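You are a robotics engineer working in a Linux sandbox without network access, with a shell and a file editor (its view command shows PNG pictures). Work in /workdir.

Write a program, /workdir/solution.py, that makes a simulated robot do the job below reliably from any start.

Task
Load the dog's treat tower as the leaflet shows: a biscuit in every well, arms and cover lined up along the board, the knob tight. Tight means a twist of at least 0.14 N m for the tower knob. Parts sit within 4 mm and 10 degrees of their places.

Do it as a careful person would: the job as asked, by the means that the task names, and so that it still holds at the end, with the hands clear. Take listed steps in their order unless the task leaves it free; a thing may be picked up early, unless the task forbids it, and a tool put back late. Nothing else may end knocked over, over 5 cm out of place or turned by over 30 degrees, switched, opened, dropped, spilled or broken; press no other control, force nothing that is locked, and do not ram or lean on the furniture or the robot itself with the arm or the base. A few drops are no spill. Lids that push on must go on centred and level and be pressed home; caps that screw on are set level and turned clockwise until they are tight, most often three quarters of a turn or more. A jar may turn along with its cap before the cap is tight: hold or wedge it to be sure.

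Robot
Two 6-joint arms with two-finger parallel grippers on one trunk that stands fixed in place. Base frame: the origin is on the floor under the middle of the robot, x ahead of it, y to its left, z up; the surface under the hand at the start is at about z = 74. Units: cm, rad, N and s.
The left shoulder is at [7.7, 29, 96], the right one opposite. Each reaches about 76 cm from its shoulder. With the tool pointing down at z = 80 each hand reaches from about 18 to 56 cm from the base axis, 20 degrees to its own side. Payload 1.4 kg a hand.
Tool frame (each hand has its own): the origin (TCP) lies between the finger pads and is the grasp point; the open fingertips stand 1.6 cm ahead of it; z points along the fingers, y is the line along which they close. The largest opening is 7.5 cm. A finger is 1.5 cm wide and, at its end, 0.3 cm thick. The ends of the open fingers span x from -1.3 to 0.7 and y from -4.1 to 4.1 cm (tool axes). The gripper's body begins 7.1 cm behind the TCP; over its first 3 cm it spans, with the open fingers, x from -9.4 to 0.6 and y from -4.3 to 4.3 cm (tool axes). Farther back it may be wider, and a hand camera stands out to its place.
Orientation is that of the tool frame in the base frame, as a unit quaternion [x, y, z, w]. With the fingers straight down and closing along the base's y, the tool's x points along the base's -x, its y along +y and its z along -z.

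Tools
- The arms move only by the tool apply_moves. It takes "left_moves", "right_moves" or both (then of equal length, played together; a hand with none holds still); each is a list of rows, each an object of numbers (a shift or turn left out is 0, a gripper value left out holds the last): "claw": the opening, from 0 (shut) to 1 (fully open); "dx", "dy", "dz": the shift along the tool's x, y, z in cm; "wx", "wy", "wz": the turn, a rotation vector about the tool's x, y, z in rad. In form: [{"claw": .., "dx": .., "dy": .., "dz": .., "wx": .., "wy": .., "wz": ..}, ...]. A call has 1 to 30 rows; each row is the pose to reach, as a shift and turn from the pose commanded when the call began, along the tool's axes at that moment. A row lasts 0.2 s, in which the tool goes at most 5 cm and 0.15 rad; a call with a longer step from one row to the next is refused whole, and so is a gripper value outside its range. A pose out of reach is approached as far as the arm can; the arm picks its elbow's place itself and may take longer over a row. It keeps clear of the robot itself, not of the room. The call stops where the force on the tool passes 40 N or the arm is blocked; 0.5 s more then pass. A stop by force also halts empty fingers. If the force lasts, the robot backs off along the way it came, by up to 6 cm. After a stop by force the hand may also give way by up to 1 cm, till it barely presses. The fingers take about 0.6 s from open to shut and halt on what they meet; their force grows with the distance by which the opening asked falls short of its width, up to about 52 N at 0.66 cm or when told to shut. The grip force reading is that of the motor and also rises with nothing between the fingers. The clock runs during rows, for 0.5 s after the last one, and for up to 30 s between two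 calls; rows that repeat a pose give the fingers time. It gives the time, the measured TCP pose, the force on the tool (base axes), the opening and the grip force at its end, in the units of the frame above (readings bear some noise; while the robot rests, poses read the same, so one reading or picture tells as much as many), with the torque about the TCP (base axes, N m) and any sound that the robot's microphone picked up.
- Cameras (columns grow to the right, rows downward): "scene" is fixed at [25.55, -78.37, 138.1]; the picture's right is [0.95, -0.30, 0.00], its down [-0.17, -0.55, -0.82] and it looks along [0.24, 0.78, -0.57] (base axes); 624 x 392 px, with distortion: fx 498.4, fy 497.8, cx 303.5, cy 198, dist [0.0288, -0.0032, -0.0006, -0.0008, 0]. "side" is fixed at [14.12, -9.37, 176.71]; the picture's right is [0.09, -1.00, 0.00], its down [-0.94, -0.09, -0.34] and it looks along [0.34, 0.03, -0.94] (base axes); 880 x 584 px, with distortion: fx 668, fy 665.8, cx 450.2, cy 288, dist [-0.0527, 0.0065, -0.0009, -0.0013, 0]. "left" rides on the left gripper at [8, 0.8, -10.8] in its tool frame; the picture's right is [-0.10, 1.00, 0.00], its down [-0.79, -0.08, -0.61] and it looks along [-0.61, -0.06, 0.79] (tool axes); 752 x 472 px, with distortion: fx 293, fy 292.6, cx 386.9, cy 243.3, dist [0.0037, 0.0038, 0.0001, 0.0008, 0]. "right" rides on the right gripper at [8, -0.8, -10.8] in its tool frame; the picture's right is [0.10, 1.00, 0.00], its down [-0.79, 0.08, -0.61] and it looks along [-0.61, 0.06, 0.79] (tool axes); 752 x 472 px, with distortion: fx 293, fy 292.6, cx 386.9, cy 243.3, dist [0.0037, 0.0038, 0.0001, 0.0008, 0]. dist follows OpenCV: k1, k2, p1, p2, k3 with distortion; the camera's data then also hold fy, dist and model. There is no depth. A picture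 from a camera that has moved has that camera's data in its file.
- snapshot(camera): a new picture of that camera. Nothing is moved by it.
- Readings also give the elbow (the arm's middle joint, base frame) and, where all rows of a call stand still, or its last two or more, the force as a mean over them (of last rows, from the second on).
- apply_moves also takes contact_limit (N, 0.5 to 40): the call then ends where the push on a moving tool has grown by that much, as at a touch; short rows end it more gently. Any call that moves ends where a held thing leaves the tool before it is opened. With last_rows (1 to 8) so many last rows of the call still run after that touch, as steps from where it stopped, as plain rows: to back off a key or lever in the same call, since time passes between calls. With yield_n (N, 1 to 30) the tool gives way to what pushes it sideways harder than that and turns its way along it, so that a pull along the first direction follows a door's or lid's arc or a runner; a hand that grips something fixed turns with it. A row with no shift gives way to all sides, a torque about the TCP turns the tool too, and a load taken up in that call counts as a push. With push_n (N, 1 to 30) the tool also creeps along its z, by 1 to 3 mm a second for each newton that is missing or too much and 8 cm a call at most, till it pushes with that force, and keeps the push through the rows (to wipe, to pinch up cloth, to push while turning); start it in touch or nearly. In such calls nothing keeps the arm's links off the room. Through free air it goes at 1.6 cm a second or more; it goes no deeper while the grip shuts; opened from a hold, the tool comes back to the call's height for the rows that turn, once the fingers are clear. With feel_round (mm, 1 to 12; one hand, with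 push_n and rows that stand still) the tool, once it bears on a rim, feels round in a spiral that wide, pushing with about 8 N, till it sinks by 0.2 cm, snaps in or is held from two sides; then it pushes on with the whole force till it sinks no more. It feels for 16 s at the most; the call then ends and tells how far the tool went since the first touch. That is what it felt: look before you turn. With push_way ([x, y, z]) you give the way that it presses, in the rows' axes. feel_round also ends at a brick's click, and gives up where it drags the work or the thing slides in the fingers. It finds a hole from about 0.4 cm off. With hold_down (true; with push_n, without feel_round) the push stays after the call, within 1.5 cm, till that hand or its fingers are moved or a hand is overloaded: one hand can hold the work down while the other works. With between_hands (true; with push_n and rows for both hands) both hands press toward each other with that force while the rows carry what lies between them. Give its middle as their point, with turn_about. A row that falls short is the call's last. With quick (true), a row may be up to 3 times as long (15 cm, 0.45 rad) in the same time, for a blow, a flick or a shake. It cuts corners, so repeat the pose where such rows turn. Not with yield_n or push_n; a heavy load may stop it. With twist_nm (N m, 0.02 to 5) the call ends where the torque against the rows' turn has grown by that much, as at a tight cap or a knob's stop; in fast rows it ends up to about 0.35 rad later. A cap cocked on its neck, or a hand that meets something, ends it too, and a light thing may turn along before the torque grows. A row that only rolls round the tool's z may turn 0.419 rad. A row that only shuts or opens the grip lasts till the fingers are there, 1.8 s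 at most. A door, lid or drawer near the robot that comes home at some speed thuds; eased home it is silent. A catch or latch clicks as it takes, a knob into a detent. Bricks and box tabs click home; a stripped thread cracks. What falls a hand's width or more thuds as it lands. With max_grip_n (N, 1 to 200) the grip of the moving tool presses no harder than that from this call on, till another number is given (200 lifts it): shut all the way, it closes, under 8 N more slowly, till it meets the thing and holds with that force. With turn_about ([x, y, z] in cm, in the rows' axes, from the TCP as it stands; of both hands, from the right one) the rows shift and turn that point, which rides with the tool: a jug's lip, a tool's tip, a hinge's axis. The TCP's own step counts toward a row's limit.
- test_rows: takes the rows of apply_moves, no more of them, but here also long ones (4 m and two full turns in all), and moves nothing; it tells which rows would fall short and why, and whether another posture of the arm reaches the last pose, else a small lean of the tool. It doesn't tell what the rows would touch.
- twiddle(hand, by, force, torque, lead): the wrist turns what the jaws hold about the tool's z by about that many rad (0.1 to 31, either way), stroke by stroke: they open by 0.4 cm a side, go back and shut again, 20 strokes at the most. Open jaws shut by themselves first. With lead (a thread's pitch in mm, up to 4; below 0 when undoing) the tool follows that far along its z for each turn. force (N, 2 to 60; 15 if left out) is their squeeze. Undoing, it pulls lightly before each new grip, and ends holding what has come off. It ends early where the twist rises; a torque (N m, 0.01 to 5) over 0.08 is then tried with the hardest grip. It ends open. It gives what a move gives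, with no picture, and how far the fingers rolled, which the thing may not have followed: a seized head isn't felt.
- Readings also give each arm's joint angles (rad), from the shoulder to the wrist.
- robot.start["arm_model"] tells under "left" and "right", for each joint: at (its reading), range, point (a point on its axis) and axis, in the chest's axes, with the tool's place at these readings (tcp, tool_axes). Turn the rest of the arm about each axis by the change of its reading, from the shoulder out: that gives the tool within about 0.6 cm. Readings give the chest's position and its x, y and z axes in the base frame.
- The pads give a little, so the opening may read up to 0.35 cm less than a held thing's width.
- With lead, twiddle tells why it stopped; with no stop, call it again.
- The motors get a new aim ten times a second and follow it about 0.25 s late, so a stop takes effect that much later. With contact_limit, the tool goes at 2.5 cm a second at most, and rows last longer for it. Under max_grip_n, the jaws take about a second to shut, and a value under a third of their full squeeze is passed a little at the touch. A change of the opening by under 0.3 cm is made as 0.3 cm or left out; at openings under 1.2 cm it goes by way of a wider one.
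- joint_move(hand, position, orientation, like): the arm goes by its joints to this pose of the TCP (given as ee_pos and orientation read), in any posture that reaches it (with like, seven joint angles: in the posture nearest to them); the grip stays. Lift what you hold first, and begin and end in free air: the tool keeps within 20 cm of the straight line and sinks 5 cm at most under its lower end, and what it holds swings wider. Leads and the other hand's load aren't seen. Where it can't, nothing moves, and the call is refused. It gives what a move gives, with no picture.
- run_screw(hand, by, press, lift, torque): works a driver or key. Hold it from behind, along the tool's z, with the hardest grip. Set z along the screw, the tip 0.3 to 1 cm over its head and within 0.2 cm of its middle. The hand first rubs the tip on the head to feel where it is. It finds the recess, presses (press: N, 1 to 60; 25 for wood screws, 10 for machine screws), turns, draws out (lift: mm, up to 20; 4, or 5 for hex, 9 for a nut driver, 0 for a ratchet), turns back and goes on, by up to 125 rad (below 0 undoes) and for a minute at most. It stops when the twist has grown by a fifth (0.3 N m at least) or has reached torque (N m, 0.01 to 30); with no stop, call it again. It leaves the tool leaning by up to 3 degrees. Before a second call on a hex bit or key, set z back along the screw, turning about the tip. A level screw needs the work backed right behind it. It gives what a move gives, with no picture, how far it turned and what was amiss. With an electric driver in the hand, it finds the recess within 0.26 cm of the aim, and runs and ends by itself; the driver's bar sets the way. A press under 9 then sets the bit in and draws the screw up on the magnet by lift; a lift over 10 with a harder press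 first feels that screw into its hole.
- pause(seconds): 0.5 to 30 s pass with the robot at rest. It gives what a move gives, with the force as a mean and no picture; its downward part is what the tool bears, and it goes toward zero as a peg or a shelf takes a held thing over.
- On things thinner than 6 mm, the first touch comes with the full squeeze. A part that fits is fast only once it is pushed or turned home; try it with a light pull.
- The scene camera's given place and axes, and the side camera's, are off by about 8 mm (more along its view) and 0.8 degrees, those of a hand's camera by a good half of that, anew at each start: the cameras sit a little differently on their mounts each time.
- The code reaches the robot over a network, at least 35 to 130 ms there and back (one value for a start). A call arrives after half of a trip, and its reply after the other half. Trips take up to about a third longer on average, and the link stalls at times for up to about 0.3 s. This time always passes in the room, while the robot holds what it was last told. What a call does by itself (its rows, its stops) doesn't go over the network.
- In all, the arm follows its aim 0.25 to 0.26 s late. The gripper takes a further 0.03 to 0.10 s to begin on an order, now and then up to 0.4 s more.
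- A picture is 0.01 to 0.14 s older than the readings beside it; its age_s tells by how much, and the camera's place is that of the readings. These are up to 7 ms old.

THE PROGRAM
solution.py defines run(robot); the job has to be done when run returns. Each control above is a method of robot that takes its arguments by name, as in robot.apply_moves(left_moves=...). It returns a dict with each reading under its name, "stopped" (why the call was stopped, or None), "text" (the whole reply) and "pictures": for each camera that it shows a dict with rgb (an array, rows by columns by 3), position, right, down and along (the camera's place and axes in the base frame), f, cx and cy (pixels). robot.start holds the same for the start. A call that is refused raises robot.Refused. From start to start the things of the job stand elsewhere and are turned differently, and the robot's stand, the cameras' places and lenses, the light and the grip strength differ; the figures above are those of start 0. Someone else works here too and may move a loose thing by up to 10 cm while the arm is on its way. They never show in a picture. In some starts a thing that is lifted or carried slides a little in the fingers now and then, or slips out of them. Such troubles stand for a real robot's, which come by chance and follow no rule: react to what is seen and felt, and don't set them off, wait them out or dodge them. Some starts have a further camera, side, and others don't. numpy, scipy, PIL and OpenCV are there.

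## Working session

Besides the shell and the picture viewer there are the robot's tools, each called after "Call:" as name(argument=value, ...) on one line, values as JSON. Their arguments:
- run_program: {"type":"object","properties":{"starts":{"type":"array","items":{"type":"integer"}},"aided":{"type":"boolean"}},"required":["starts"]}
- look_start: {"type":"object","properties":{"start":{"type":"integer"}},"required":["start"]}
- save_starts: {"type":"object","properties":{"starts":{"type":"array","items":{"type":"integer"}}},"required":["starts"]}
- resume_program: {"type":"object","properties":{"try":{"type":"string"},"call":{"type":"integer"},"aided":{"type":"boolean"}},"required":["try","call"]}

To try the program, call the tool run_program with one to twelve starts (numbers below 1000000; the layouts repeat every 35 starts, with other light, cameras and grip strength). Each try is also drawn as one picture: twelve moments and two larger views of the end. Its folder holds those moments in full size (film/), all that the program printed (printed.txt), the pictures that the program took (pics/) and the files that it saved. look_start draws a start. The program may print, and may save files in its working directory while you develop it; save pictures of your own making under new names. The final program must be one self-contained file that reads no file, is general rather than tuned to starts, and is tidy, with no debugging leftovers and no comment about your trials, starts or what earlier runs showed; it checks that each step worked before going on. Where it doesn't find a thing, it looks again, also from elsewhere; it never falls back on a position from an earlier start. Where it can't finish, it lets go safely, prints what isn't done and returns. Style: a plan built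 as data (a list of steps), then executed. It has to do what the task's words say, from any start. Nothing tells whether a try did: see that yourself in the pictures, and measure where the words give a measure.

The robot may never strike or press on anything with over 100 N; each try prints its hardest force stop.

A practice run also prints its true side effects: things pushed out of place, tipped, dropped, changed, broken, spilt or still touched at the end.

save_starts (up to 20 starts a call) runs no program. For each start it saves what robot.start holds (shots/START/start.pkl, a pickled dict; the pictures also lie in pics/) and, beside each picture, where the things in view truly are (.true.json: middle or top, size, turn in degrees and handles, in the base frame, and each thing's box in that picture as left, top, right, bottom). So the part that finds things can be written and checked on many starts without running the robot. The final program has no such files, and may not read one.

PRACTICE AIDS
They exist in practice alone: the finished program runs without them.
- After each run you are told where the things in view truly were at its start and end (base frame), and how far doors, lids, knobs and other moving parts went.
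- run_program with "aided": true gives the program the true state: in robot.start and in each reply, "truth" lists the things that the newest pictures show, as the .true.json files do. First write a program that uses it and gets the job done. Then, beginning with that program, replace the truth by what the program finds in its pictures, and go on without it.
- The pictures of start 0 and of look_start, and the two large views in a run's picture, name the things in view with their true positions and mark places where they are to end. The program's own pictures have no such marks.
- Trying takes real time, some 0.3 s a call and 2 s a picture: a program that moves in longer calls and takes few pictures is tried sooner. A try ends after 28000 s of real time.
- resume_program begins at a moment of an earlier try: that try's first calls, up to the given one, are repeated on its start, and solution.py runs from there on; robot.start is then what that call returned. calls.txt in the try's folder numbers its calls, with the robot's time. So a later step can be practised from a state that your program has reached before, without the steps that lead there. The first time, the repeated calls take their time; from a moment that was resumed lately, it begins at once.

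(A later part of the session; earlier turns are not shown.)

```bash
cd /workdir && cat src/c_vision.py
```

```text
# ---------------------------------------------------------------- vision
class Body:
    """A pose, given in its parent's frame, and how far a fit may move it along its own six axes."""

    def __init__(self, name, local, shape=None, colour=None, parent=None, doubt=0.0):
        self.name, self.local, self.shape, self.colour, self.parent = name, local, shape, colour, parent
        self.doubt = np.zeros(6) + doubt
        self.support = self.seen = 0.0

    @property
    def pose(self):
        return self.local if self.parent is None else self.parent.pose @ self.local

    @property
    def place(self):
        return self.pose[:3, 3]

    def chain(self):
        return [self] + (self.parent.chain() if self.parent else [])


# Hue and its spread (degrees), and the range of saturation, of each colour.
COLOURS = {"blue": (215, 22, 0.25, 1.0), "green": (115, 32, 0.22, 1.0), "yellow": (45, 8, 0.7, 1.0),
           "white": (40, 40, 0.0, 0.42), "red": (5, 13, 0.5, 1.0), "biscuit": (28, 7, 0.5, 0.85),
           "wood": (32, 8, 0.42, 0.78)}


def likeness(rgb, colour):
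    """How well each colour fits a named one, from 0 to 1."""
    hsv = cv2.cvtColor(np.ascontiguousarray(rgb, np.float32).reshape(1, -1, 3), cv2.COLOR_RGB2HSV)
    hue, saturation, value = np.moveaxis(hsv.reshape(rgb.shape), -1, 0)
    if colour == "dark":
        return np.clip((0.6 - value) / 0.15, 0, 1) * np.clip((1.1 - saturation) / 0.6, 0, 1)
    if colour == "steel":
        return np.clip((0.65 - saturation) / 0.3, 0.1, 1)
    middle, spread, low, high = COLOURS[colour]
    off = np.maximum(low - saturation, saturation - high).clip(0) / 0.08
    tint = np.abs(wrap(hue - middle, 360)) / spread * (np.clip(saturation / 0.25, 0, 1) if low == 0 else 1)
    return np.exp(-0.5 * tint ** 4 - 0.5 * off ** 2) * np.clip(value / 0.08, 0, 1)


class View:
    """A picture, the camera that took it, and the parts of its hand that are in the way."""

    def __init__(self, picture, camera, blockers=()):
        self.rgb = cv2.GaussianBlur(picture["rgb"].astype(np.float32) / 255, (0, 0), 0.7)
        self.focus = np.array([picture["f"], picture.get("fy", picture["f"])])
        self.centre = np.array([picture["cx"], picture["cy"]]) + PIXEL_OFFSET
        self.dist = picture.get("dist", np.zeros(5))
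        self.size = np.array(self.rgb.shape[1::-1])
        self.camera, self.blockers, self.likeness = camera, list(blockers), {}

    def project(self, points):
        """Pixels of points in the base frame, and whether they lie in the picture."""
        q = carry(inverse(self.camera.pose), points)
        x, y = (q[:, :2] / np.maximum(q[:, 2:], 0.1)).clip(-2, 2).T
        k1, k2, p1, p2, k3 = self.dist
        r = x * x + y * y
        radial = 1 + r * (k1 + r * (k2 + r * k3))
        pixels = np.c_[x * radial + 2 * p1 * x * y + p2 * (r + 2 * x * x),
                       y * radial + p1 * (r + 2 * y * y) + 2 * p2 * x * y] * self.focus + self.centre
        return pixels, (q[:, 2] > 1.5) & (pixels > 3).all(1) & (pixels < self.size - 4).all(1)

    def slopes(self, points):
        """How the pixels change with the points: one 2 x 3 matrix each."""
        R = self.camera.pose[:3, :3]
        q = (points - self.camera.place) @ R
        S = np.zeros((len(q), 2, 3))
        S[:, 0, 0] = S[:, 1, 1] = 1
        S[:, :, 2] = -q[:, :2] / q[:, 2:]
        return (S * self.focus[:, None] / q[:, 2, None, None]) @ R.T

    def colours(self, pixels):
        pixels = pixels.astype(np.float32)
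        return cv2.remap(self.rgb, pixels[..., 0], pixels[..., 1], cv2.INTER_LINEAR, borderMode=cv2.BORDER_REPLICATE)

    def hidden(self, points, bodies, grow=0.0):
        """Which points have one of the bodies in front of them."""
        out = np.zeros(len(points), bool)
        for body in bodies:
            back = inverse(body.pose)
            eye, local = carry(back, self.camera.place), carry(back, points)
            behind = np.zeros(len(points), bool)
            for solid in body.shape.solids:
                behind |= solid.entry(eye, local, grow if body.colour in ("dark", None) else -0.03) < 0.995
            out |= behind & ~body.shape.open_to(eye, local)
        return out

    def covered(self, bodies, grow):
        """A mask of the pixels that show one of the bodies."""
        mask = np.zeros(self.rgb.shape[:2], np.uint8)
        for body in bodies:
            for solid in body.shape.solids:
                points = carry(body.pose, solid.points)
                points = points[carry(inverse(self.camera.pose), points)[:, 2] > 1]
                if len(points) > 2:
                    cv2.fillConvexPoly(mask, cv2.convexHull(self.project(points)[0].astype(np.int32)), 1)
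        return cv2.dilate(mask, np.ones((2 * grow + 1,) * 2, np.uint8))


PIXEL_OFFSET = -0.5


def camera_pose(picture):
    axes = np.c_[picture["right"], picture["down"], picture["along"]]
    return pose(picture["position"], Rotation.from_matrix(axes).as_matrix())


class Edges:
    """The visible outline of one body in one view, and the picture's edges across it."""
    STEP = 0.5

    def __init__(self, view, body, others, reach):
        self.view, self.body = view, body
        T = body.pose
        eye = carry(inverse(T), view.camera.place)
        groups = []
        for solid in body.shape.solids:
            points, steps, outward = solid.outline(eye, body.shape.gloss)
            free = np.ones(len(points), bool)
            for other in body.shape.solids:
                if other is not solid:
                    free &= np.isinf(other.entry(eye, points, -0.005))
            groups.append(np.c_[points, steps, outward, np.zeros(len(points))][free])
        groups += [np.c_[np.hstack(rim), np.ones(len(rim[0]))] for rim in body.shape.hole_rims(eye)]
        rows = np.vstack(groups)
        rows = rows[view.project(carry(T, rows[:, :3]))[1]]
        rows = rows[~view.hidden(carry(T, rows[:, :3]), others, 0.12)]
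        self.points, self.rim = rows[:, :3], rows[:, 9] > 0
        self.count = len(rows)
        if self.count:
            world = carry(T, self.points)
            S = view.slopes(world)
            along = np.einsum("nij,nj->ni", S, rows[:, 3:6] @ T[:3, :3].T)
            size = np.linalg.norm(along, axis=1) + 1e-9
            normal = np.c_[along[:, 1], -along[:, 0]] / size[:, None]
            outward = np.einsum("nij,nj->ni", S, rows[:, 6:9] @ T[:3, :3].T)
            self.normal = normal * np.where((normal * outward).sum(1) < 0, -1, 1)[:, None]
            self.weight = np.minimum(size, 6.0) / 6.0
            self.origin = view.project(world)[0]
            self.offsets = np.arange(-reach, reach + 0.1, self.STEP)
            self.score = self.edge_score(reach)

    def edge_score(self, reach):
        """Along each normal: how much the picture looks like the body's edge, and where that edge lies."""
        pad = 6
        along = np.arange(-reach - pad * self.STEP, reach + pad * self.STEP + 0.1, self.STEP)
        rgb = self.view.colours(self.origin[:, None] + self.normal[:, None] * along[None, :, None])
        like = likeness(rgb, self.body.colour)
        n = len(self.offsets)

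        def at(values, k):
            return values[:, pad + k:pad + k + n]

        level = np.maximum(at(rgb, -4), at(rgb, 4)).max(2) + 0.05
        change = np.linalg.norm(at(rgb, 1) - at(rgb, -1), axis=2)
        contrast = np.linalg.norm(at(rgb, 3) - at(rgb, -3), axis=2) / level
        darker = (at(rgb, -4) - at(rgb, 4)).max(2) / level
        inside, outside = at(like, -5), at(like, 5)
        if self.body.colour in ("dark", "white"):
            sign = -1 if self.body.colour == "dark" else 1
            outside = outside * np.clip(1 - sign * (at(rgb, -5) - at(rgb, 5)).mean(2) / level / 0.2, 0, 1)
        kind = np.where(self.rim[:, None], np.clip(darker / 0.2, 0, 1) * (0.3 + 0.7 * inside),
                        (0.05 + 0.95 * inside) * (1 - 0.8 * outside))
        before, after = np.roll(change, 1, 1), np.roll(change, -1, 1)
        peak = (change >= before) & (change > after)
        peak[:, [0, -1]] = False
        bend = np.minimum(before - 2 * change + after, -1e-9)
        self.where = self.offsets + self.STEP * (0.5 * (before - after) / bend).clip(-0.5, 0.5)
        return peak * kind * np.clip((contrast - 0.03) / 0.15, 0, 1)

    def misses(self, width):
        """For each point: how far its likeliest edge lies, and how much that edge counts."""
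        world = carry(self.body.pose, self.points)
        moved = ((self.view.project(world)[0] - self.origin) * self.normal).sum(1)
        apart = self.where - moved[:, None]
        worth = self.score / (1 + (apart / width) ** 2) ** 2
        best = worth.argmax(1)
        rows = np.arange(self.count)
        return world, apart[rows, best], worth[rows, best] * self.weight


def outlines(shown, blockers, reach):
    found = [Edges(view, body, [b for b in {*bodies, *blockers, *view.blockers} if b is not body], reach)
             for view, bodies in shown.items() for body in bodies]
    return [edges for edges in found if edges.count >= 4]


def rough_turn(view, sets, reach):
    """Turns the camera by the shift of the picture that puts most outline points on edges."""
    tool = view.camera.parent
    sets = [e for e in sets if e.view is view and tool not in e.body.chain()]
    if not sets:
        return
    grid = np.arange(-reach, reach + 0.1, 2.0)
    shifts = np.stack(np.meshgrid(grid, grid), -1).reshape(-1, 2)
    total = np.zeros(len(shifts))
    for e in sets:
        wide = cv2.GaussianBlur(cv2.dilate(e.score.astype(np.float32), np.ones((1, 9), np.uint8)), (9, 1), 3)
        index = ((e.normal @ shifts.T - e.offsets[0]) / e.STEP).round().astype(int).clip(0, len(e.offsets) - 1)
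        total += e.weight @ np.take_along_axis(wide, index, 1) / np.sqrt(e.weight.sum() + 5)
    du, dv = shifts[(total * (1 - 0.3 * (shifts ** 2).sum(1) / reach ** 2)).argmax()] / view.focus
    tool.local = view.camera.pose @ pose(R=turn([dv, -du, 0])) @ inverse(view.camera.local)


def fit(shown, blockers=(), reach=12):
    """Moves cameras and bodies, each within its doubt, until the bodies that each view shows lie on its edges."""
    bodies = list(dict.fromkeys(body for group in shown.values() for body in group))
    nodes = list(dict.fromkeys(n for b in bodies + [view.camera for view in shown] for n in b.chain() if n.doubt.any()))
    slot = {n: slice(6 * i, 6 * i + 6) for i, n in enumerate(nodes)}
    start = [n.local for n in nodes]
    stiffness = np.concatenate([1 / np.maximum(n.doubt, 1e-5) ** 2 for n in nodes])
    if reach > 18:
        sets = outlines(shown, blockers, reach)
        for view in shown:
            rough_turn(view, sets, reach)
    for stage, widths in ((min(reach, 18), np.array([12, 9, 7, 5]) * min(reach, 18) / 18), (9, (5, 4, 3, 2.2)), (4, (2, 1.5, 1.2, 1.2))):
        sets = outlines(shown, blockers, stage)
        for width in widths:
            H = np.diag(stiffness)
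            away = [inverse(a) @ n.local for a, n in zip(start, nodes)]
            g = -stiffness * np.concatenate([np.r_[d[:3, 3], turn_vector(d[:3, :3])] for d in away])
            for e in sets:
                world, miss, weight = e.misses(width)
                pull = np.einsum("ni,nij->nj", e.normal, e.view.slopes(world))
                J = np.zeros((e.count, len(g)))
                for sign, chain in ((1, e.body.chain()), (-1, e.view.camera.chain())):
                    for node in chain:
                        if node in slot:
                            T = node.pose
                            J[:, slot[node]] += sign * np.c_[pull @ T[:3, :3],
                                                                 np.cross(world - T[:3, 3], pull) @ T[:3, :3]]
                weight = weight / (0.7 * width) ** 2
                H += J.T @ (J * weight[:, None])
                g += J.T @ (miss * weight)
            step = np.linalg.solve(H, g)
            for node in nodes:
                s = step[slot[node]]
                node.local = node.local @ pose(s[:3], turn(s[3:]))
    for body in bodies:
        own = [e for e in sets if e.body is body]
        body.seen = sum(e.weight.sum() for e in own)
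        body.support = sum(e.misses(2.0)[2].sum() for e in own) / (body.seen + 1e-9)
    return sets


# The table as a grid of cells, for searches and for heights.
CELL, CORNER, CELLS = 0.4, np.array([10.0, -68.0]), (210, 340)
GRID = np.c_[np.indices(CELLS).reshape(2, -1).T * CELL + CORNER, np.zeros(CELLS[0] * CELLS[1])]


def footprint(shape, yaw, grow):
    """The cells, around a middle one, that a shape stands on."""
    half = int((max(np.abs(solid.corners[:, :2]).max() for solid in shape.solids) * 1.2 + 2) / CELL)
    mask = np.zeros((2 * half + 1,) * 2, np.uint8)
    for solid in shape.solids:
        corners = carry(flat(0, 0, 0, yaw), solid.corners)[:, 1::-1] / CELL + half
        cv2.fillConvexPoly(mask, cv2.convexHull((corners * 16).astype(np.int32)), 1, shift=4)
    change = cv2.dilate if grow > 0 else cv2.erode
    return change(mask, disc(abs(grow))).astype(np.float32)


def disc(cells):
    return cv2.getStructuringElement(cv2.MORPH_ELLIPSE, (2 * cells + 1,) * 2)


def sightings(view, body, blockers, count, floor=TABLE):
    """The likeliest poses, with their scores, at which a thing of this shape and colour lies in a view."""
    if body.colour not in view.likeness:
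        view.likeness[body.colour] = likeness(view.rgb, body.colour)
    like, shown = view.likeness[body.colour], 1 - view.covered([*blockers, *view.blockers], 3)
    filled, valid = np.ones(len(GRID), np.float32), np.ones(len(GRID), np.float32)
    for z in (0.25, body.shape.height - 0.15):
        pixels, inside = view.project(GRID + UP * (floor + z))
        at = tuple(np.where(inside[:, None], pixels + 0.5, 0).astype(int).T[::-1])
        valid *= inside * shown[at]
        value = like[at]
        if body.colour == "white" and valid.any():
            light = view.rgb.max(2)[at]
            value = value * np.clip((light / np.median(light[valid > 0]) - 1.12) / 0.2, 0, 1)
        filled = np.minimum(filled, value)
    filled, valid = (filled * valid).reshape(CELLS).astype(np.float32), valid.reshape(CELLS)
    yaws = np.radians(np.arange(0, 180, 6)) if body.shape.long else [0.0]
    scores = []
    for yaw in yaws:
        inner = footprint(body.shape, yaw, -1)
        ring = footprint(body.shape, yaw, 4) - footprint(body.shape, yaw, 1)
        scores.append(cv2.filter2D(filled + 0.25 * (1 - valid), -1, inner / inner.sum())
                      - 1.5 * cv2.filter2D(filled, -1, ring / ring.sum()))
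    best, which = np.max(scores, 0), np.argmax(scores, 0).ravel()
    peaks = np.flatnonzero((best >= cv2.dilate(best, disc(6))) & (best > 0.35))
    peaks = peaks[np.argsort(-best.ravel()[peaks])[:count]]
    return [(flat(*GRID[i, :2], floor, yaws[which[i]]), float(best.ravel()[i])) for i in peaks]
```

```bash
cd /workdir && cat src/d_arm.py src/e_hand.py
```

```text
# ---------------------------------------------------------------- kinematics
def cross(a, b):
    return np.array([a[1] * b[2] - a[2] * b[1], a[2] * b[0] - a[0] * b[2], a[0] * b[1] - a[1] * b[0]])


def angle_about(axis, a, b):
    """The turn about an axis that leads from one direction to another."""
    return np.arctan2(axis @ cross(a, b), a @ b - (a @ axis) * (b @ axis))


class Chain:
    """The six moving joints of one arm: swing, shoulder, elbow, and the wrist's pitch, yaw and roll."""

    def __init__(self, start, side):
        model = start["arm_model"][side]
        chest = pose(start["chest position"], np.array(start["chest axes"]).T)
        self.moving = [i for i, (low, high) in enumerate(model["range"]) if high > low]
        self.rest = np.array(model["at"])[self.moving]
        self.low, self.high = np.array(model["range"])[self.moving].T
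        self.points = p = carry(chest, np.array(model["point"])[self.moving])
        axes = np.array(model["axis"])[self.moving] @ chest[:3, :3].T
        self.axes = a = axes / np.linalg.norm(axes, axis=1)[:, None]
        self.tool = chest @ pose(model["tcp"], Rotation.from_matrix(np.array(model["tool_axes"]).T).as_matrix())
        self.wrist = p[5] + a[5] * ((p[4] - p[5]) @ a[5])

    def links(self, q):
        """How each link has moved from its rest."""
        T, out = np.eye(4), []
        for point, axis, angle in zip(self.points, self.axes, q - self.rest):
            R = turn(axis * angle)
            T = T @ pose(point - R @ point, R)
            out.append(T)
        return np.array(out)

    def forward(self, q):
        return self.links(q)[-1] @ self.tool

    def joints(self, q):
        """The tool's pose, and each joint's place and axis."""
        links = self.links(q)
        places = np.einsum("nij,nj->ni", links[:, :3, :3], self.points) + links[:, :3, 3]
        return links[-1] @ self.tool, places, np.einsum("nij,nj->ni", links[:, :3, :3], self.axes)

    def jacobian(self, q):
        T, places, axes = self.joints(q)
        return T, np.vstack([np.cross(axes, T[:3, 3] - places).T, axes.T])

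    def solve(self, target):
        """The joint angles for a pose, elbow up; the arm stretches toward one that is too far."""
        p, a = self.points, self.axes
        motion = target @ inverse(self.tool)
        wrist = carry(motion, self.wrist)
        swing = angle_about(a[0], self.wrist - p[0], wrist - p[0])
        back = turn(-swing * a[0])
        wrist, R = back @ (wrist - p[0]) + p[0], back @ motion[:3, :3]
        along = R @ a[5]
        sideways = a[1] * np.sign(cross(a[4], a[5]) @ a[1])
        yaw = np.arcsin(np.clip(along @ sideways, -1, 1)) - np.arcsin(a[5] @ sideways)
        yawed = turn(a[4] * yaw)
        pitch = angle_about(a[1], yawed @ a[5], along)
        pitched = turn(a[1] * pitch)
        roll = angle_about(a[5], a[4], (pitched @ yawed).T @ R @ a[4])
        span = wrist - pitched @ (self.wrist - p[3]) - p[1]
        upper, fore = p[2] - p[1], p[3] - p[2]
        bend = np.arccos(np.clip((span @ span - upper @ upper - fore @ fore) / (2 * length(upper) * length(fore)), -1, 1))
        elbow = bend - angle_about(a[1], upper, fore)
        shoulder = angle_about(a[1], upper + turn(a[1] * elbow) @ fore, span)
        return self.rest + [swing, shoulder, elbow, pitch - shoulder - elbow, yaw, roll]

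    def room(self, q):
        """How far the joints are from their stops, and the elbow from being straight."""
        return min((q - self.low).min(), (self.high - q).min(), (q[2] - STRAIGHT) / 2)


STRAIGHT = 0.34


# ---------------------------------------------------------------- motion
# For each joint: stiffness (N cm/rad), half the band in which friction holds it, how far it sags,
# half its backlash, and the scatter of a small step (rad).
STIFFNESS = np.array([8000, 8000, 8000, 1000, 1000, 1000.0])
FRICTION = np.array([0.007, 0.027, 0.015, 0.017, 0.014, 0.014])
SAG = np.array([0, 0.006, 0.003, 0.0015, 0.001, 0])
BACKLASH = np.array([0.001, 0, 0, 0, 0.0025, 0.0015])
SCATTER = np.array([0.0012, 0.004, 0.005, 0.003, 0.0015, 0.0015])


class Trouble(Exception):
    """A step didn't go as planned."""


def between(a, b, shift=4.0, angle=0.12):
    """Poses on the straight way from a to b, no more than so far apart."""
    step = twist(a, b)
    n = max(1, int(np.ceil(max(length(step[:3]) / shift, length(step[3:]) / angle))))
    return [twisted(a, step * (i + 1) / n) for i in range(n)]


def eased(a, b, shift=4.0, angle=0.12):
    """The same way, slowing down toward its end."""
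    step = twist(a, b)
    n = int(np.ceil(1.5 * max(length(step[:3]) / shift, length(step[3:]) / angle))) + 2
    t = (np.arange(n) + 1) / n
    return [twisted(a, step * k) for k in t * t * (3 - 2 * t)]


def gripper(tool, gap):
    """The two fingers and the palm."""
    fingers = [Body("finger", pose((0, s * gap / 2, 0)), FINGERS[s], "dark", tool) for s in (-1, 1)]
    return fingers + [Body("palm", pose(), PALM, None, tool)]


class Hand:
    """One arm: where its tool truly is, and moves that allow for its soft, sticking joints."""

    def __init__(self, robot, side):
        self.robot, self.side, self.sign = robot, side, 1 if side == "left" else -1
        self.chain = Chain(robot.start, side)
        self.base = self.chain.points[0] * (1, 1, 0)
        self.offset, self.shift, self.fix = np.zeros(6), np.zeros(3), np.zeros(6)
        self.lead = {1: FRICTION - SAG, -1: -FRICTION - SAG}
        self.links = self.chain.rest
        self.held = None
        self.tool = Body("tool", pose())
        mount = inverse(self.reading(robot.start)) @ camera_pose(robot.start["pictures"][side])
        self.camera = Body("camera", mount, parent=self.tool)
        self.read(robot.start)
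        self.home, self.aim, self.adrift = self.motors, self.chain.forward(self.motors), True

    def reading(self, reply):
        return pose(reply[self.side + "_ee_pos"], Rotation.from_quat(reply[self.side + "_orientation"]).as_matrix())

    def read(self, reply):
        """Takes over the readings; the tool's place refines the coarse joint angles."""
        q = np.array(reply[self.side + "_joint angles"])[self.chain.moving]
        T, J = self.chain.jacobian(q)
        weighed = J.T * np.repeat([1 / 0.02, 1 / 0.0015], 3) ** 2
        self.motors = q + np.linalg.solve(weighed @ J + np.eye(6) / 0.0008 ** 2, weighed @ twist(T, self.reading(reply)))
        self.links = np.clip(self.links, self.motors - BACKLASH, self.motors + BACKLASH)
        self.gap, self.squeeze = reply[self.side + "_finger_gap"], reply[self.side + "_grip_force"]
        self.torque = reply[self.side + "_wrist_torque"]
        self.tool.local = twisted(self.modelled(), self.fix)

    def adjust(self, offset):
        """Sets the joints' offsets. Those of the wrist leave the tool's place at the start as it was read."""
        turned = self.chain.forward(self.home + offset * (0, 0, 0, 1, 1, 1))
        self.offset, self.shift = offset, twist(turned, self.chain.forward(self.home))[:3]
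        self.forget()

    def forget(self):
        """Drops the correction from the last picture, which holds only nearby."""
        self.fix = np.zeros(6)
        self.tool.local = self.modelled()

    def modelled(self, links=None):
        return shifted(self.chain.forward((self.links if links is None else links) + self.offset), self.shift)

    def angles(self, T):
        return self.chain.solve(shifted(twisted(T, -self.fix), -self.shift)) - self.offset

    def room(self, T):
        return self.chain.room(self.angles(T))

    def outward(self, p):
        return np.arctan2(p[1] - self.base[1], p[0] - self.base[0])

    def picture(self):
        return self.robot.snapshot(camera=self.side)["pictures"][self.side]

    def bend(self, q, force=(0, 0, 0)):
        """How far the aim must lead the joints to bear what is held, and to push with a force."""
        T, J = self.chain.jacobian(q)
        wrench = np.r_[force, 0, 0, 0.0]
        if self.held:
            lift = UP * self.held.shape.weight
            wrench += np.r_[lift, cross(T[:3, :3] @ self.held.local[:3, 3], lift)]
        return J.T @ wrench / STIFFNESS

    def centred(self, q):
        """The aim at which friction holds the motors at q most surely."""
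        return q + (self.lead[1] + self.lead[-1]) / 2 + self.bend(q)

    def synchronise(self):
        """In free air, makes the commanded pose known again by commanding the present one."""
        aim = self.chain.forward(self.centred(self.motors))
        reply = self.robot.joint_move(hand=self.side, position=aim[:3, 3].tolist(),
                                      orientation=Rotation.from_matrix(aim[:3, :3]).as_quat().tolist())
        self.aim, self.adrift = aim, False
        self.read(reply)

    def send(self, aims, gap=None, **options):
        """Commands joint angles, a row each, and with them an opening."""
        rows, last = [], self.aim
        for q in aims:
            T = self.chain.forward(np.clip(q, self.chain.low, self.chain.high))
            rows += between(last, T, 4.8, 0.14)
            last = T
        for first in range(0, len(rows), 30):
            moves = []
            for T in rows[first:first + 30]:
                step = inverse(self.aim) @ T
                numbers = np.r_[step[:3, 3], turn_vector(step[:3, :3])].tolist()
                moves.append(dict(zip(("dx", "dy", "dz", "wx", "wy", "wz"), numbers)))
                if gap is not None:
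                    moves[-1]["claw"] = gap / FULL_GAP
            self.command(moves, T, **options)

    def command(self, moves, aim, **options):
        reply = self.robot.apply_moves(**{self.side + "_moves": moves}, **options)
        self.aim = self.reading(reply) if reply["stopped"] else aim
        self.read(reply)
        if self.held and "left the tool" in (reply["stopped"] or ""):
            self.lose()
        if "out of reach" in reply["text"]:
            self.aim, self.adrift = self.chain.forward(self.centred(self.motors)), True
            raise Trouble(f"the {self.side} hand fell short")
        if reply["stopped"]:
            raise Trouble(reply["stopped"])

    def lose(self):
        self.held.lose()
        self.held = None

    def aims(self, path, force=(0, 0, 0)):
        """Aims that lead each joint along a path by its friction and its backlash."""
        trail, slack, out = self.links, self.motors - self.links, []
        for q in path:
            trail = np.clip(trail, q - 0.002, q + 0.002)
            way = np.where(np.abs(q - trail) > 0.001, np.sign(q - trail), 0)
            slack = np.where(way, way * BACKLASH, slack)
            lead = (self.lead[1] * (1 + way) + self.lead[-1] * (1 - way)) / 2
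            out.append(q + slack + lead + self.bend(q, force))
        return out, way, q + slack

    def run(self, path, gap=None, free=True):
        """Follows a path of joint angles; in free air, learns each joint's lead from where it stops."""
        before = self.motors
        aims, way, motors = self.aims(path)
        aims += [aims[-1], self.centred(motors)]
        self.links = path[-1]
        self.send(aims, gap)
        if free and not self.adrift:
            short = np.clip(motors - self.motors, -0.012, 0.012)
            rate = np.where(np.abs(motors - before) > 0.015, 0.4, 0.15)
            for s in (1, -1):
                self.lead[s] = self.lead[s] + short * rate * np.where(way == s, 1, 0.3 * np.abs(way))

    def follow(self, poses, gap=None, free=True):
        path = [self.angles(T) for T in poses]
        if min(self.chain.room(q) for q in path) < min(-0.04, self.chain.room(self.links) - 0.02):
            raise Trouble(f"the {self.side} hand doesn't reach that far")
        self.run(path, gap, free)

    def move(self, target, gap=None, free=True, pace=4.0):
        self.follow(eased(self.tool.pose, target, pace), gap, free)

    def settle(self, target, across=0.1, height=0.2, angle=0.025, body=None, tries=6):
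        """Small steps, by the joints that make them best, till the tool or what it holds is at a pose."""
        body = body or self.tool
        allowed = np.array([across, across, height, angle, angle, 1.5 * angle])
        for attempt in range(tries + 1):
            miss = twist(body.pose, target) / allowed
            if max(length(miss[:2]), abs(miss[2]), length(miss[3:5]), abs(miss[5])) < 1:
                return True
            if attempt < tries:
                T, J = self.chain.jacobian(self.links + self.offset)
                J[:3] += np.cross(J[3:].T, body.place - self.tool.place).T
                self.run([self.links + surest_step(J / allowed[:, None], miss)] * 2)
        return False

    def dip(self, depth):
        """Goes down, or up, by the shoulder alone: that keeps the tool from straying, and presses only lightly."""
        slope = self.chain.jacobian(self.links + self.offset)[1][2, 1]
        path = [self.links - np.eye(6)[1] * k * depth / slope for k in (0.25, 0.5, 0.75, 1, 1)]
        aims = self.aims(path, -UP * (depth > 0))[0]
        self.links = path[-1]
        self.send(aims)

    def grip(self, gap, force=200):
        """Opens or shuts the fingers where they are."""
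        for _ in range(3):
            before = self.gap
            self.command([{"claw": gap / FULL_GAP}], self.aim, max_grip_n=force)
            if abs(self.gap - gap) < 0.15 or abs(self.gap - before) < 0.05:
                break

    def grip_lightly(self, width):
        """Shuts the fingers by steps that end almost at rest, till they just feel a brittle thing."""
        for gap in width - np.array([0.03, 0.07, 0.1, 0.13]):
            for wider in (0.7, 0.31, 0.0):
                self.grip(gap + wider)
            if self.squeeze > 0.6:
                break


def surest_step(J, miss):
    """The joint steps that leave the least miss, counting the scatter of each joint that is moved."""
    best, least = None, np.inf
    for choice in range(1, 64):
        moved = (choice >> np.arange(6)) & 1 > 0
        step = np.zeros(6)
        step[moved] = np.linalg.solve(J[:, moved].T @ J[:, moved] + 100 * np.eye(moved.sum()), J[:, moved].T @ miss)
        left = length(miss - J @ step) ** 2 + ((J * SCATTER)[:, moved] ** 2).sum()
        if left < least and np.abs(step[moved]).min() > 0.0012:
            best, least = step, left
    return np.zeros(6) if best is None else best
```

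```bash
cd /workdir && cat src/f_scene.py src/g_plan.py
```

```text
# ---------------------------------------------------------------- the scene
# Places for the left hand (the right one mirrors them): x, y, z, heading and tilt in degrees, opening.
PARK = (32, 36, 100, 0, 10, FULL_GAP)
LOOKOUTS = [(38, 14, 101, -20, 5, 0.0), (46, 10, 99, -25, 18, FULL_GAP), (52, 17, 94, -30, 36, 3.0),
            (49, 34, 99, 0, 18, 0.0), PARK]
LYING = np.array([1, 1, 0, 0, 0, 0.08])
HAND_DOUBT = np.array([0.3, 0.3, 0.3, 0.007, 0.007, 0.007])
OFFSET_DOUBT = np.repeat([0.006, 0.05], 3)
SYMMETRY = {"board": 2, "arm": 2, "cover": 2, "biscuit": 24, "knob": 24}


def station(hand, place):
    x, y, z, yaw, tilt, _ = place
    return tool_pose((x, y * hand.sign, z), np.radians(yaw) * hand.sign, np.radians(tilt))


class Thing(Body):
    """A part of the job. Its parent is the tool that holds it or the part it sits on; on the table it has none."""

    def __init__(self, name, kind, colour):
        super().__init__(name, pose(), SHAPES[kind], colour)
        self.kind, self.known = kind, False

    @property
    def held(self):
        return self.parent is not None and self.parent.name == "tool"

    def lay(self, T, parent=None):
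        self.parent, self.known = parent, True
        self.local = T if parent is None else inverse(parent.pose) @ T

    def lose(self):
        """Notes that it is gone from its place, and has to be looked for."""
        self.local, self.parent, self.known = flat(*self.place[:2], TABLE, yaw_of(self.pose)), None, False

    def face(self, yaw):
        """Renames its axes, so that x points as nearly to a heading as its symmetry allows."""
        off = yaw - yaw_of(self.pose)
        self.local = self.local @ flat(0, 0, 0, off - wrap(off, 2 * np.pi / SYMMETRY[self.kind]))

    def leeway(self):
        """How far a picture may correct its pose."""
        if self.parent is None:
            return LYING * (0.5, 0.5, 1, 1, 1, 0.4 * self.shape.long)
        if self.held:
            return np.array([0.5, 0.2, 0.4, 0.02, 0.08 if self.shape.long else 0.02, 0.02])
        if self.kind == "biscuit":
            return np.array([0.3, 0.3, 0.2, 0, 0, 0])
        return np.array([0, 0, 0.1 * (self.kind == "knob"), 0, 0, 0.08])

    def guesses(self):
        """Where else it may be, after a slide in the fingers or a turn on the post."""
        if self.held:
            return [self.local @ pose((x, 0, z), turn([0, pitch, 0])) for x in (-1, 0, 1) for z in (0, -0.6)
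                    for pitch in (-0.3, -0.15, 0, 0.15, 0.3)]
        return [self.local @ flat(0, 0, 0, yaw) for yaw in np.radians(np.arange(0, 180, 10)) if self.shape.long]


class Shot(View):
    """A hand's picture that keeps its own copy of the hand, so that the hand may move on."""

    def __init__(self, hand, picture):
        self.hand, self.picture, self.links, self.gap = hand, picture, hand.links, hand.gap
        self.tool = Body("tool", hand.tool.pose, doubt=HAND_DOUBT)
        super().__init__(picture, Body("camera", hand.camera.local, parent=self.tool), gripper(self.tool, hand.gap))

    def reset(self):
        self.tool.local, self.camera.local = self.hand.modelled(self.links), self.hand.camera.local


def fit_mount(hand, shots):
    """Finds from the fingers' outlines where the camera sits on the hand."""
    camera = Body("camera", pose())
    tool = Body("tool", inverse(hand.camera.local), parent=camera, doubt=[0.5, 0.5, 0.5, 0.006, 0.006, 0.006])
    views = [View(shot.picture, camera, gripper(tool, shot.gap)) for shot in shots]
    fit({view: view.blockers[:2] for view in views}, reach=18)
    hand.camera.local = inverse(tool.local)


def fit_offsets(hands, board, seen):
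    """Finds the joints' offsets from tool poses seen relative to the board; returns the board's pose."""
    def misses(x):
        for hand, offset in zip(hands, x[3:].reshape(2, 6)):
            hand.adjust(offset)
        rows = [twist(shot.hand.modelled(shot.links), flat(x[0], x[1], TABLE, x[2]) @ T) for shot, T in seen.items()]
        return np.r_[(np.array(rows) / np.repeat([0.2, 0.006], 3)).ravel(), x[3:] / np.tile(OFFSET_DOUBT, 2)]

    start = np.r_[board.place[:2], yaw_of(board.pose), hands[0].offset, hands[1].offset]
    x = least_squares(misses, start, loss="soft_l1", x_scale=np.r_[1, 1, np.full(13, 0.02)]).x
    misses(x)
    return flat(x[0], x[1], TABLE, x[2])


class Scene:
    """The hands and the things of the job, as the hand cameras have seen them."""

    def __init__(self, robot):
        self.robot = robot
        self.hands = [Hand(robot, "left"), Hand(robot, "right")]
        self.board = Thing("board", "board", "wood")
        self.post = Body("post", pose(), SHAPES["post"], "steel", self.board)
        self.parts = {name: Thing(name, kind, colour) for name, kind, colour in (
            ("blue arm", "arm", "blue"), ("yellow arm", "arm", "yellow"), ("green arm", "arm", "green"),
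            ("cover", "cover", "white"), ("knob", "knob", "red"))}
        self.biscuits = [Thing("biscuit", "biscuit", "biscuit") for _ in range(6)]
        self.things = [self.board, *self.parts.values(), *self.biscuits]

    def bodies(self, *without):
        known = [thing for thing in self.things if thing.known and thing not in without]
        return known + [self.post] * (self.board in known)

    def stack(self):
        """The arms and the cover that are on the post."""
        return [part for part in self.parts.values() if part.parent is self.board and part.shape.long]

    def top(self):
        """The height of the stack's top above the table."""
        return BOARD_H + sum(part.shape.height for part in self.stack())

    def board_in(self, shot):
        """The tool's pose relative to the board, if the shot shows the board well."""
        board = Thing("board", "board", "wood")
        shot.reset()
        for T, _ in sightings(shot, board, [], 1):
            board.lay(T)
            board.doubt, shot.tool.doubt = LYING * 2, HAND_DOUBT * 6
            shown = {shot: [board, Body("post", pose(), SHAPES["post"], "steel", board)]}
            fit(shown, reach=18)
            fit(shown, reach=18)
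            shot.tool.doubt = HAND_DOUBT
            if board.support > 0.5 and board.seen > 40:
                if not self.board.known:
                    self.board.lay(board.pose)
                flip = np.pi * (abs(wrap(yaw_of(board.pose) - yaw_of(self.board.pose))) > np.pi / 2)
                return inverse(board.pose @ flat(0, 0, 0, flip)) @ shot.tool.pose
        return None

    def calibrate(self, shots):
        """Finds the cameras' mounts, the joints' offsets and all things; says whether the shots agree."""
        for thing in self.things:
            thing.known = False
        for hand in self.hands:
            fit_mount(hand, [shot for shot in shots if shot.hand is hand])
        for _ in range(2):
            seen = {shot: T for shot in shots if (T := self.board_in(shot)) is not None}
            if len({shot.hand for shot in seen}) < 2:
                return False
            self.board.lay(fit_offsets(self.hands, self.board, seen))
        for shot in shots:
            shot.reset()
        self.refine(shots)
        self.locate(self.things[1:], shots)
        for shot in shots:
            shot.tool.doubt = HAND_DOUBT * 3
        self.refine(shots)
        agree = all(e.misses(2.0)[2].sum() > 0.45 * e.weight.sum()
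                    for e in self.edges if e.body is self.board and e.weight.sum() > 30)
        back = inverse(self.board.pose)
        change = fit_offsets(self.hands, self.board, {shot: back @ shot.tool.pose for shot in shots}) @ back
        for thing in self.things:
            thing.local = change @ thing.local
        return agree

    def locate(self, things, views):
        """Searches the views for things that lie on the table."""
        for thing in things:
            thing.known = False
        doubts = {node: node.doubt for view in views for node in view.camera.chain()}
        for node in doubts:
            node.doubt = np.zeros(6)
        for colour in dict.fromkeys(thing.colour for thing in things):
            wanted = [thing for thing in things if thing.colour == colour]
            others = self.bodies()
            found = [s for view in views for s in sightings(view, wanted[0], others, len(wanted) + 2)]
            tried = []
            for T, _ in sorted(found, key=lambda s: -s[1]):
                if not wanted or len(tried) > 12 or any(length(twist(T, other) * (1, 1, 1, 8, 8, 8)) < 1.2 for other in tried):
                    continue
                tried.append(T)
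                thing, yaw = wanted[0], yaw_of(wanted[0].pose)
                thing.parent, thing.local, thing.doubt = None, T, LYING
                thing.face(yaw)
                fit({view: [thing] for view in views}, self.bodies(), reach=14)
                apart = clearance(thing.place + UP * 0.5, self.bodies()) > 1.0
                if thing.support > 0.45 and thing.seen > 4 and apart:
                    wanted.pop(0).known = True
        for node, doubt in doubts.items():
            node.doubt = doubt

    def refine(self, views, reach=14):
        """Fits the cameras and the known things; what the views don't bear out stays where it was."""
        bodies = self.bodies()
        before = {body: body.local for body in bodies}
        for thing in self.things:
            thing.doubt = thing.leeway()
        self.edges = fit({view: bodies for view in views}, reach=reach)
        tower = [self.board, *self.stack()]
        seen = sum(part.seen for part in tower)
        self.board.support = max(self.board.support, sum(part.support * part.seen for part in tower) / (seen + 1e-9))
        self.board.seen = seen
        for body, local in before.items():
            if body.support < 0.3 or body.seen < 4:
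                body.local = local

    def reconsider(self, thing, view):
        """Tries other poses for a thing that is held or on the post, and keeps the one that fits best."""
        best, most = thing.local, thing.support + 0.05
        doubts = {node: node.doubt for node in thing.chain()[1:] + view.camera.chain()}
        for node in doubts:
            node.doubt = np.zeros(6)
        for thing.local in thing.guesses():
            fit({view: [thing]}, self.bodies(thing), reach=17)
            if thing.support > most and thing.seen > 8:
                best, most = thing.local, thing.support
        thing.local = best
        for node, doubt in doubts.items():
            node.doubt = doubt

    def look(self, hand, *wanted):
        """Corrects a hand and the things from a picture, and searches it for what has been moved."""
        view = View(hand.picture(), hand.camera, gripper(hand.tool, hand.gap))
        start, hand.tool.doubt = hand.tool.local, HAND_DOUBT
        self.refine([view], 17)
        odd = [thing for thing in self.things if thing.parent is None and (
            thing in wanted and not (thing.known and thing.support > 0.55)
            or thing.known and thing.seen > 12 and thing.support < 0.25)]
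        if odd:
            hand.tool.local = start
            for thing in odd:
                local, support = thing.local, thing.support * thing.known
                self.locate([thing], [view])
                if support > max(0.35, thing.support * thing.known):
                    thing.lay(local)
            self.refine([view], 17)
        for thing in wanted:
            if thing.parent and self.board.known and thing.support < 0.42 and thing.seen > 8:
                self.reconsider(thing, view)
                self.refine([view], 17)
        hand.tool.doubt = np.zeros(6)
        hand.fix = twist(hand.modelled(), hand.tool.pose)
        for thing in wanted:
            if not thing.known or thing.support < 0.3:
                thing.known = thing.parent is not None and not thing.held
                raise Trouble(f"the {thing.name} isn't where it was")
# ---------------------------------------------------------------- planning
TILTS = np.radians([15, 20, 25, 30, 35, 40, 45, 48, 51, 54])
TURNS = np.radians(np.arange(0, 360, 10))
TIP = np.array([0.7, 0.0, 1.6])
HIGH = 92.5
STAND_EDGE = (14.5, 84.0)
TRAIL = 12.0
SKEW, CAGE = np.radians(30), 2 * END_R + 0.3
# For each kind of thing: the fingertips' height above its foot, and the tilt (degrees) that suits it.
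HOLDS = {"arm": (0.3, 25), "cover": (0.3, 25), "biscuit": (0.35, 42), "knob": (0.7, 45)}
WIDTHS = {"arm": WAIST, "cover": WAIST, "biscuit": 3.0, "knob": 3.9}


def clearance(points, bodies):
    """How far points stay from the bodies, which are taken to reach down to the table."""
    least, points = 5.0, np.atleast_2d(points)
    for body in bodies:
        local = carry(inverse(body.pose), points)
        for solid in body.shape.solids:
            near = local[np.linalg.norm((local - solid.middle)[:, :2], axis=1) < solid.radius + 2.5]
            if len(near):
                least = min(least, (near @ solid.uppers[:, :3].T + solid.uppers[:, 3]).max(1).min())
    return least


def pinch(point, tilt, yaw=0.0):
    """The tool's pose with the lowest corner of its fingertips at a point."""
    T = tool_pose(point, yaw, tilt)
    return shifted(T, -T[:3, :3] @ TIP)


def shortfall(margin, least, ample):
    return np.inf if margin < least else 4 * max(0.0, 1 - margin / ample) ** 2


def strain(hand, T, lift=0.0):
    """The cost of reaching a pose, and the one above it."""
    room = hand.room(T)
    return shortfall(min(room, hand.room(shifted(T, UP * lift))) if lift and room > 0 else room, 0.0, 0.3)


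def body_gap(hand, T, gap):
    """How far the gripper stays outside the zones that the robot keeps free around its stand and its shoulder."""
    points = carry(hand.chain.forward(hand.angles(T)), gripper_points(gap, hand.sign)[1])
    stand = np.linalg.norm((points[:, ::2] - STAND_EDGE).clip(0), axis=1).min() - 2.4
    return min(stand, np.linalg.norm((points - hand.base)[:, :2], axis=1).min() - 8.5)


def crowding(hand, T, gap, bodies, touched=()):
    """The cost of the gripper's nearness to things; its fingers may come close to those that are touched."""
    fingers, rest = (carry(T, points) for points in gripper_points(gap, hand.sign))
    near = clearance(fingers, [body for body in bodies if body not in touched])
    far = min(clearance(rest, bodies), rest[:, 2].min() - TABLE)
    return shortfall(near, 0.15, 0.8) + shortfall(far, 0.4, 2.0) + shortfall(body_gap(hand, T, gap), 0.0, 1.5)


def leaning(tilt, liked):
    return ((np.degrees(tilt) - liked) / 20) ** 2


def easiest(options, further):
    """The cheapest of (cost, option) pairs; the further cost is worked out only where it may matter."""
    least, best = np.inf, None
    for cost, option in sorted(options, key=lambda pair: pair[0]):
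        if cost < least and (total := cost + further(option)) < least:
            least, best = total, option
    return least, best


def grips(thing):
    """Ways to hold a thing, each a cost and the tool's pose in the thing's frame."""
    height, liked = HOLDS[thing.kind]
    return [(leaning(tilt, liked), pinch((-0.3, 0, height), tilt)) for tilt in TILTS]


def openings(thing):
    return [round(WIDTHS[thing.kind] + more, 1) for more in (2.0, 1.2)]


def best_pick(scene, hand, thing, grip, at):
    """The cost of taking a thing that lies at a pose, and the turn and the opening to take it with."""
    turns = np.arange(SYMMETRY[thing.kind]) * 2 * np.pi / SYMMETRY[thing.kind]
    costs = [(strain(hand, at @ flat(0, 0, 0, a) @ grip, 4.0), a) for a in turns]
    options = [(cost + 0.5 * i, (a, gap)) for cost, a in costs for i, gap in enumerate(openings(thing))]
    return easiest(options, lambda o: crowding(hand, at @ flat(0, 0, 0, o[0]) @ grip, o[1], scene.bodies(thing)))


class Goal:
    """Where a thing may be let go: poses in a body's frame (or the base's), each with its cost."""

    def __init__(self, body, lift, options):
        self.body, self.lift, self.options = body, lift, options

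    def pose(self, local):
        return self.body.pose @ local if self.body else local

    def best(self, scene, hand, thing, grip):
        """The cost of bringing a thing here with a grip, and the pose to give it."""
        options = [(cost + strain(hand, self.pose(T) @ grip, self.lift), T) for cost, T in self.options]
        gap, touched = openings(thing)[1], [self.body] + [p for p in scene.things if p.parent is not None]
        return easiest(options, lambda T: crowding(hand, self.pose(T) @ grip, gap, scene.bodies(thing), touched))


def best_carry(scene, thing, goal, at=None):
    """The cost of the best way to take a thing (and bring it to a goal), and its hand, grip, turn and opening."""
    picks = []
    for hand in scene.hands:
        for cost, grip in grips(thing):
            more, how = best_pick(scene, hand, thing, grip, thing.pose if at is None else at)
            if how:
                picks.append((cost + more, (hand, grip, *how)))
    return easiest(picks, lambda way: goal.best(scene, way[0], thing, way[1])[0] if goal else 0.0)


def room_at(scene, thing, T):
    """How far a thing that lay at a pose would be from the others."""
    rim = np.vstack([solid.points[::4] for solid in thing.shape.solids]) * (1, 1, 0)
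    return clearance(carry(T, rim), scene.bodies(thing))


def free_spots(scene, thing, goal=None):
    """Bare places on the table, each with the cost of taking the thing from there on to a goal."""
    spots = [flat(x, y, TABLE, yaw) for x in range(30, 56, 5) for y in range(-30, 31, 5)
             for yaw in (TURNS[:18:3] if thing.shape.long else [0])]
    spots = [T for T in spots if T[0, 3] > 34 * thing.shape.long and room_at(scene, thing, T) > 2.0]
    costs = [best_carry(scene, thing, goal, T)[0] if goal else 0.0 for T in spots]
    turns = TURNS[::18] if thing.shape.long else TURNS[::2]
    return Goal(None, 3.0, [(cost, T @ flat(0, 0, 0, yaw)) for cost, T in zip(costs, spots) if cost < np.inf
                            for yaw in turns])


def trailed(T, way, distance):
    """Where a part comes to lie when its end at -x is drawn so far toward a heading."""
    yaw = way + np.pi + 2 * np.arctan(np.tan(wrap(yaw_of(T) - way - np.pi) / 2) * np.exp(-distance / TRAIL))
    return flat(*(carry(T, (-WELL_AT, 0, 0)) + heading(way) * distance + heading(yaw) * WELL_AT), yaw)


def best_drag(scene, part):
    """The cost of the best way to draw a part to where it can be taken, and its hand, first pose, shift and outcome."""
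    options = []
    for hand in scene.hands:
        for T in (part.pose, part.pose @ flat(0, 0, 0, np.pi)):
            end = carry(T, (-WELL_AT, 0, part.shape.height - 0.9))
            poses = [(leaning(tilt, 40), pinch(end, tilt, hand.outward(end))) for tilt in TILTS]
            cost, first = easiest(poses, lambda P: strain(hand, P, 3.0) + crowding(hand, P, 0.0, scene.bodies(part)))
            options += [(cost + 0.2 * distance, (hand, first, T, hand.outward(end) + np.pi + aside, distance))
                        for aside in np.linspace(-0.8, 0.8, 5) for distance in (5, 8, 11, 14)]

    def further(option):
        hand, first, T, way, distance = option
        if min(room_at(scene, part, trailed(T, way, d)) for d in np.linspace(2, distance, 5)) < 0.8:
            return np.inf
        last = shifted(first, heading(way) * distance)
        return (strain(hand, last, 3.0) + crowding(hand, last, 0.0, scene.bodies(part))
                + best_carry(scene, part, None, trailed(T, way, distance))[0])

    return easiest(options, further)


def askew(part):
    return wrap(yaw_of(part.local), np.pi)


class Sweep:
    """The fingers' way along with a part's near end, around the post: behind that end to push it, or else around it."""

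    def __init__(self, scene, hand, height, start, end, tilt, pushing):
        self.scene, self.hand, self.height, self.start, self.end, self.tilt = scene, hand, height, start, end, tilt
        self.way = np.sign(end - start) * pushing
        self.gap = 0.0 if pushing else FULL_GAP

    def pose(self, yaw, back=0.0):
        T = self.scene.board.pose @ flat(0, 0, self.height, yaw)
        centre = carry(T, (-WELL_AT, 0, 0))
        toward = yaw_of(T) + np.clip(wrap(self.hand.outward(centre) - yaw_of(T)), -SKEW, SKEW)
        return pinch(carry(flat(*centre, toward), (-0.35 - back, self.way * (END_R + 0.45), 0)), self.tilt, toward)

    def entry(self):
        """Where the fingers come down, clear of the part."""
        return self.pose(self.start - 0.2 * self.way, 0.0 if self.way else END_R)

    def path(self):
        return [self.pose(yaw) for yaw in np.linspace(self.start, self.end, int(abs(self.end - self.start) / 0.09) + 2)]


def best_sweep(scene, height, yaw, pushed=None):
    """The cost of the best way to bring what lies at a turn in line, and that way."""
    sweeps = [Sweep(scene, hand, height, start, end, tilt, pushed is not None)
              for hand in scene.hands for end in (0, np.pi) for tilt in TILTS[1:]
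              for start in (end + wrap(yaw - end), end + wrap(yaw + np.pi - end)) if abs(start - end) < 2.2]
    options = [(leaning(s.tilt, 42) + 0.5 * abs(s.start - s.end)
                + max(strain(s.hand, T, 3.0) for T in (s.entry(), s.pose(s.start), s.pose(s.end))), s) for s in sweeps]
    touched = [thing for thing in scene.things if thing.parent is not None] + [scene.board]

    def further(s):
        landing = crowding(s.hand, s.entry(), s.gap, scene.bodies(), [scene.board, pushed] if pushed else touched)
        return max(landing, *(crowding(s.hand, T, s.gap, scene.bodies(), touched) for T in s.path()[::-4]))

    return easiest(options, further)



class Stroke:
    """The fingers' way around the knob on the post, clockwise through an arc that faces the hand's shoulder."""

    def __init__(self, scene, hand, tilt, arc):
        self.knob, self.hand, self.tilt, self.arc = scene.parts["knob"], hand, tilt, arc

    def pose(self, turned):
        yaw = self.hand.outward(self.knob.place) + self.arc / 2 - turned
        return flat(*self.knob.place, yaw) @ pinch((-0.3, 0, HOLDS["knob"][0]), self.tilt)

    def path(self, start, end):
        return [self.pose(turned) for turned in np.linspace(start, end, int(abs(end - start) / 0.07) + 3)[1:]]


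def best_stroke(scene):
    """The cost of the best way to turn the knob, and that way."""
    strokes = [Stroke(scene, hand, tilt, arc) for hand in scene.hands for tilt in np.radians(np.arange(25, 66, 5))
               for arc in np.radians([90, 75, 60, 45, 30])]
    options = [(leaning(s.tilt, 42) + 5 / s.arc + max(strain(s.hand, s.pose(t), 3.0) for t in (0, s.arc)), s) for s in strokes]
    gap, touched = openings(scene.parts["knob"])[0], [scene.board, scene.post, *scene.parts.values()]
    return easiest(options, lambda s: max(crowding(s.hand, T, gap, scene.bodies(), touched) for T in s.path(0, s.arc)[::-4]))
```

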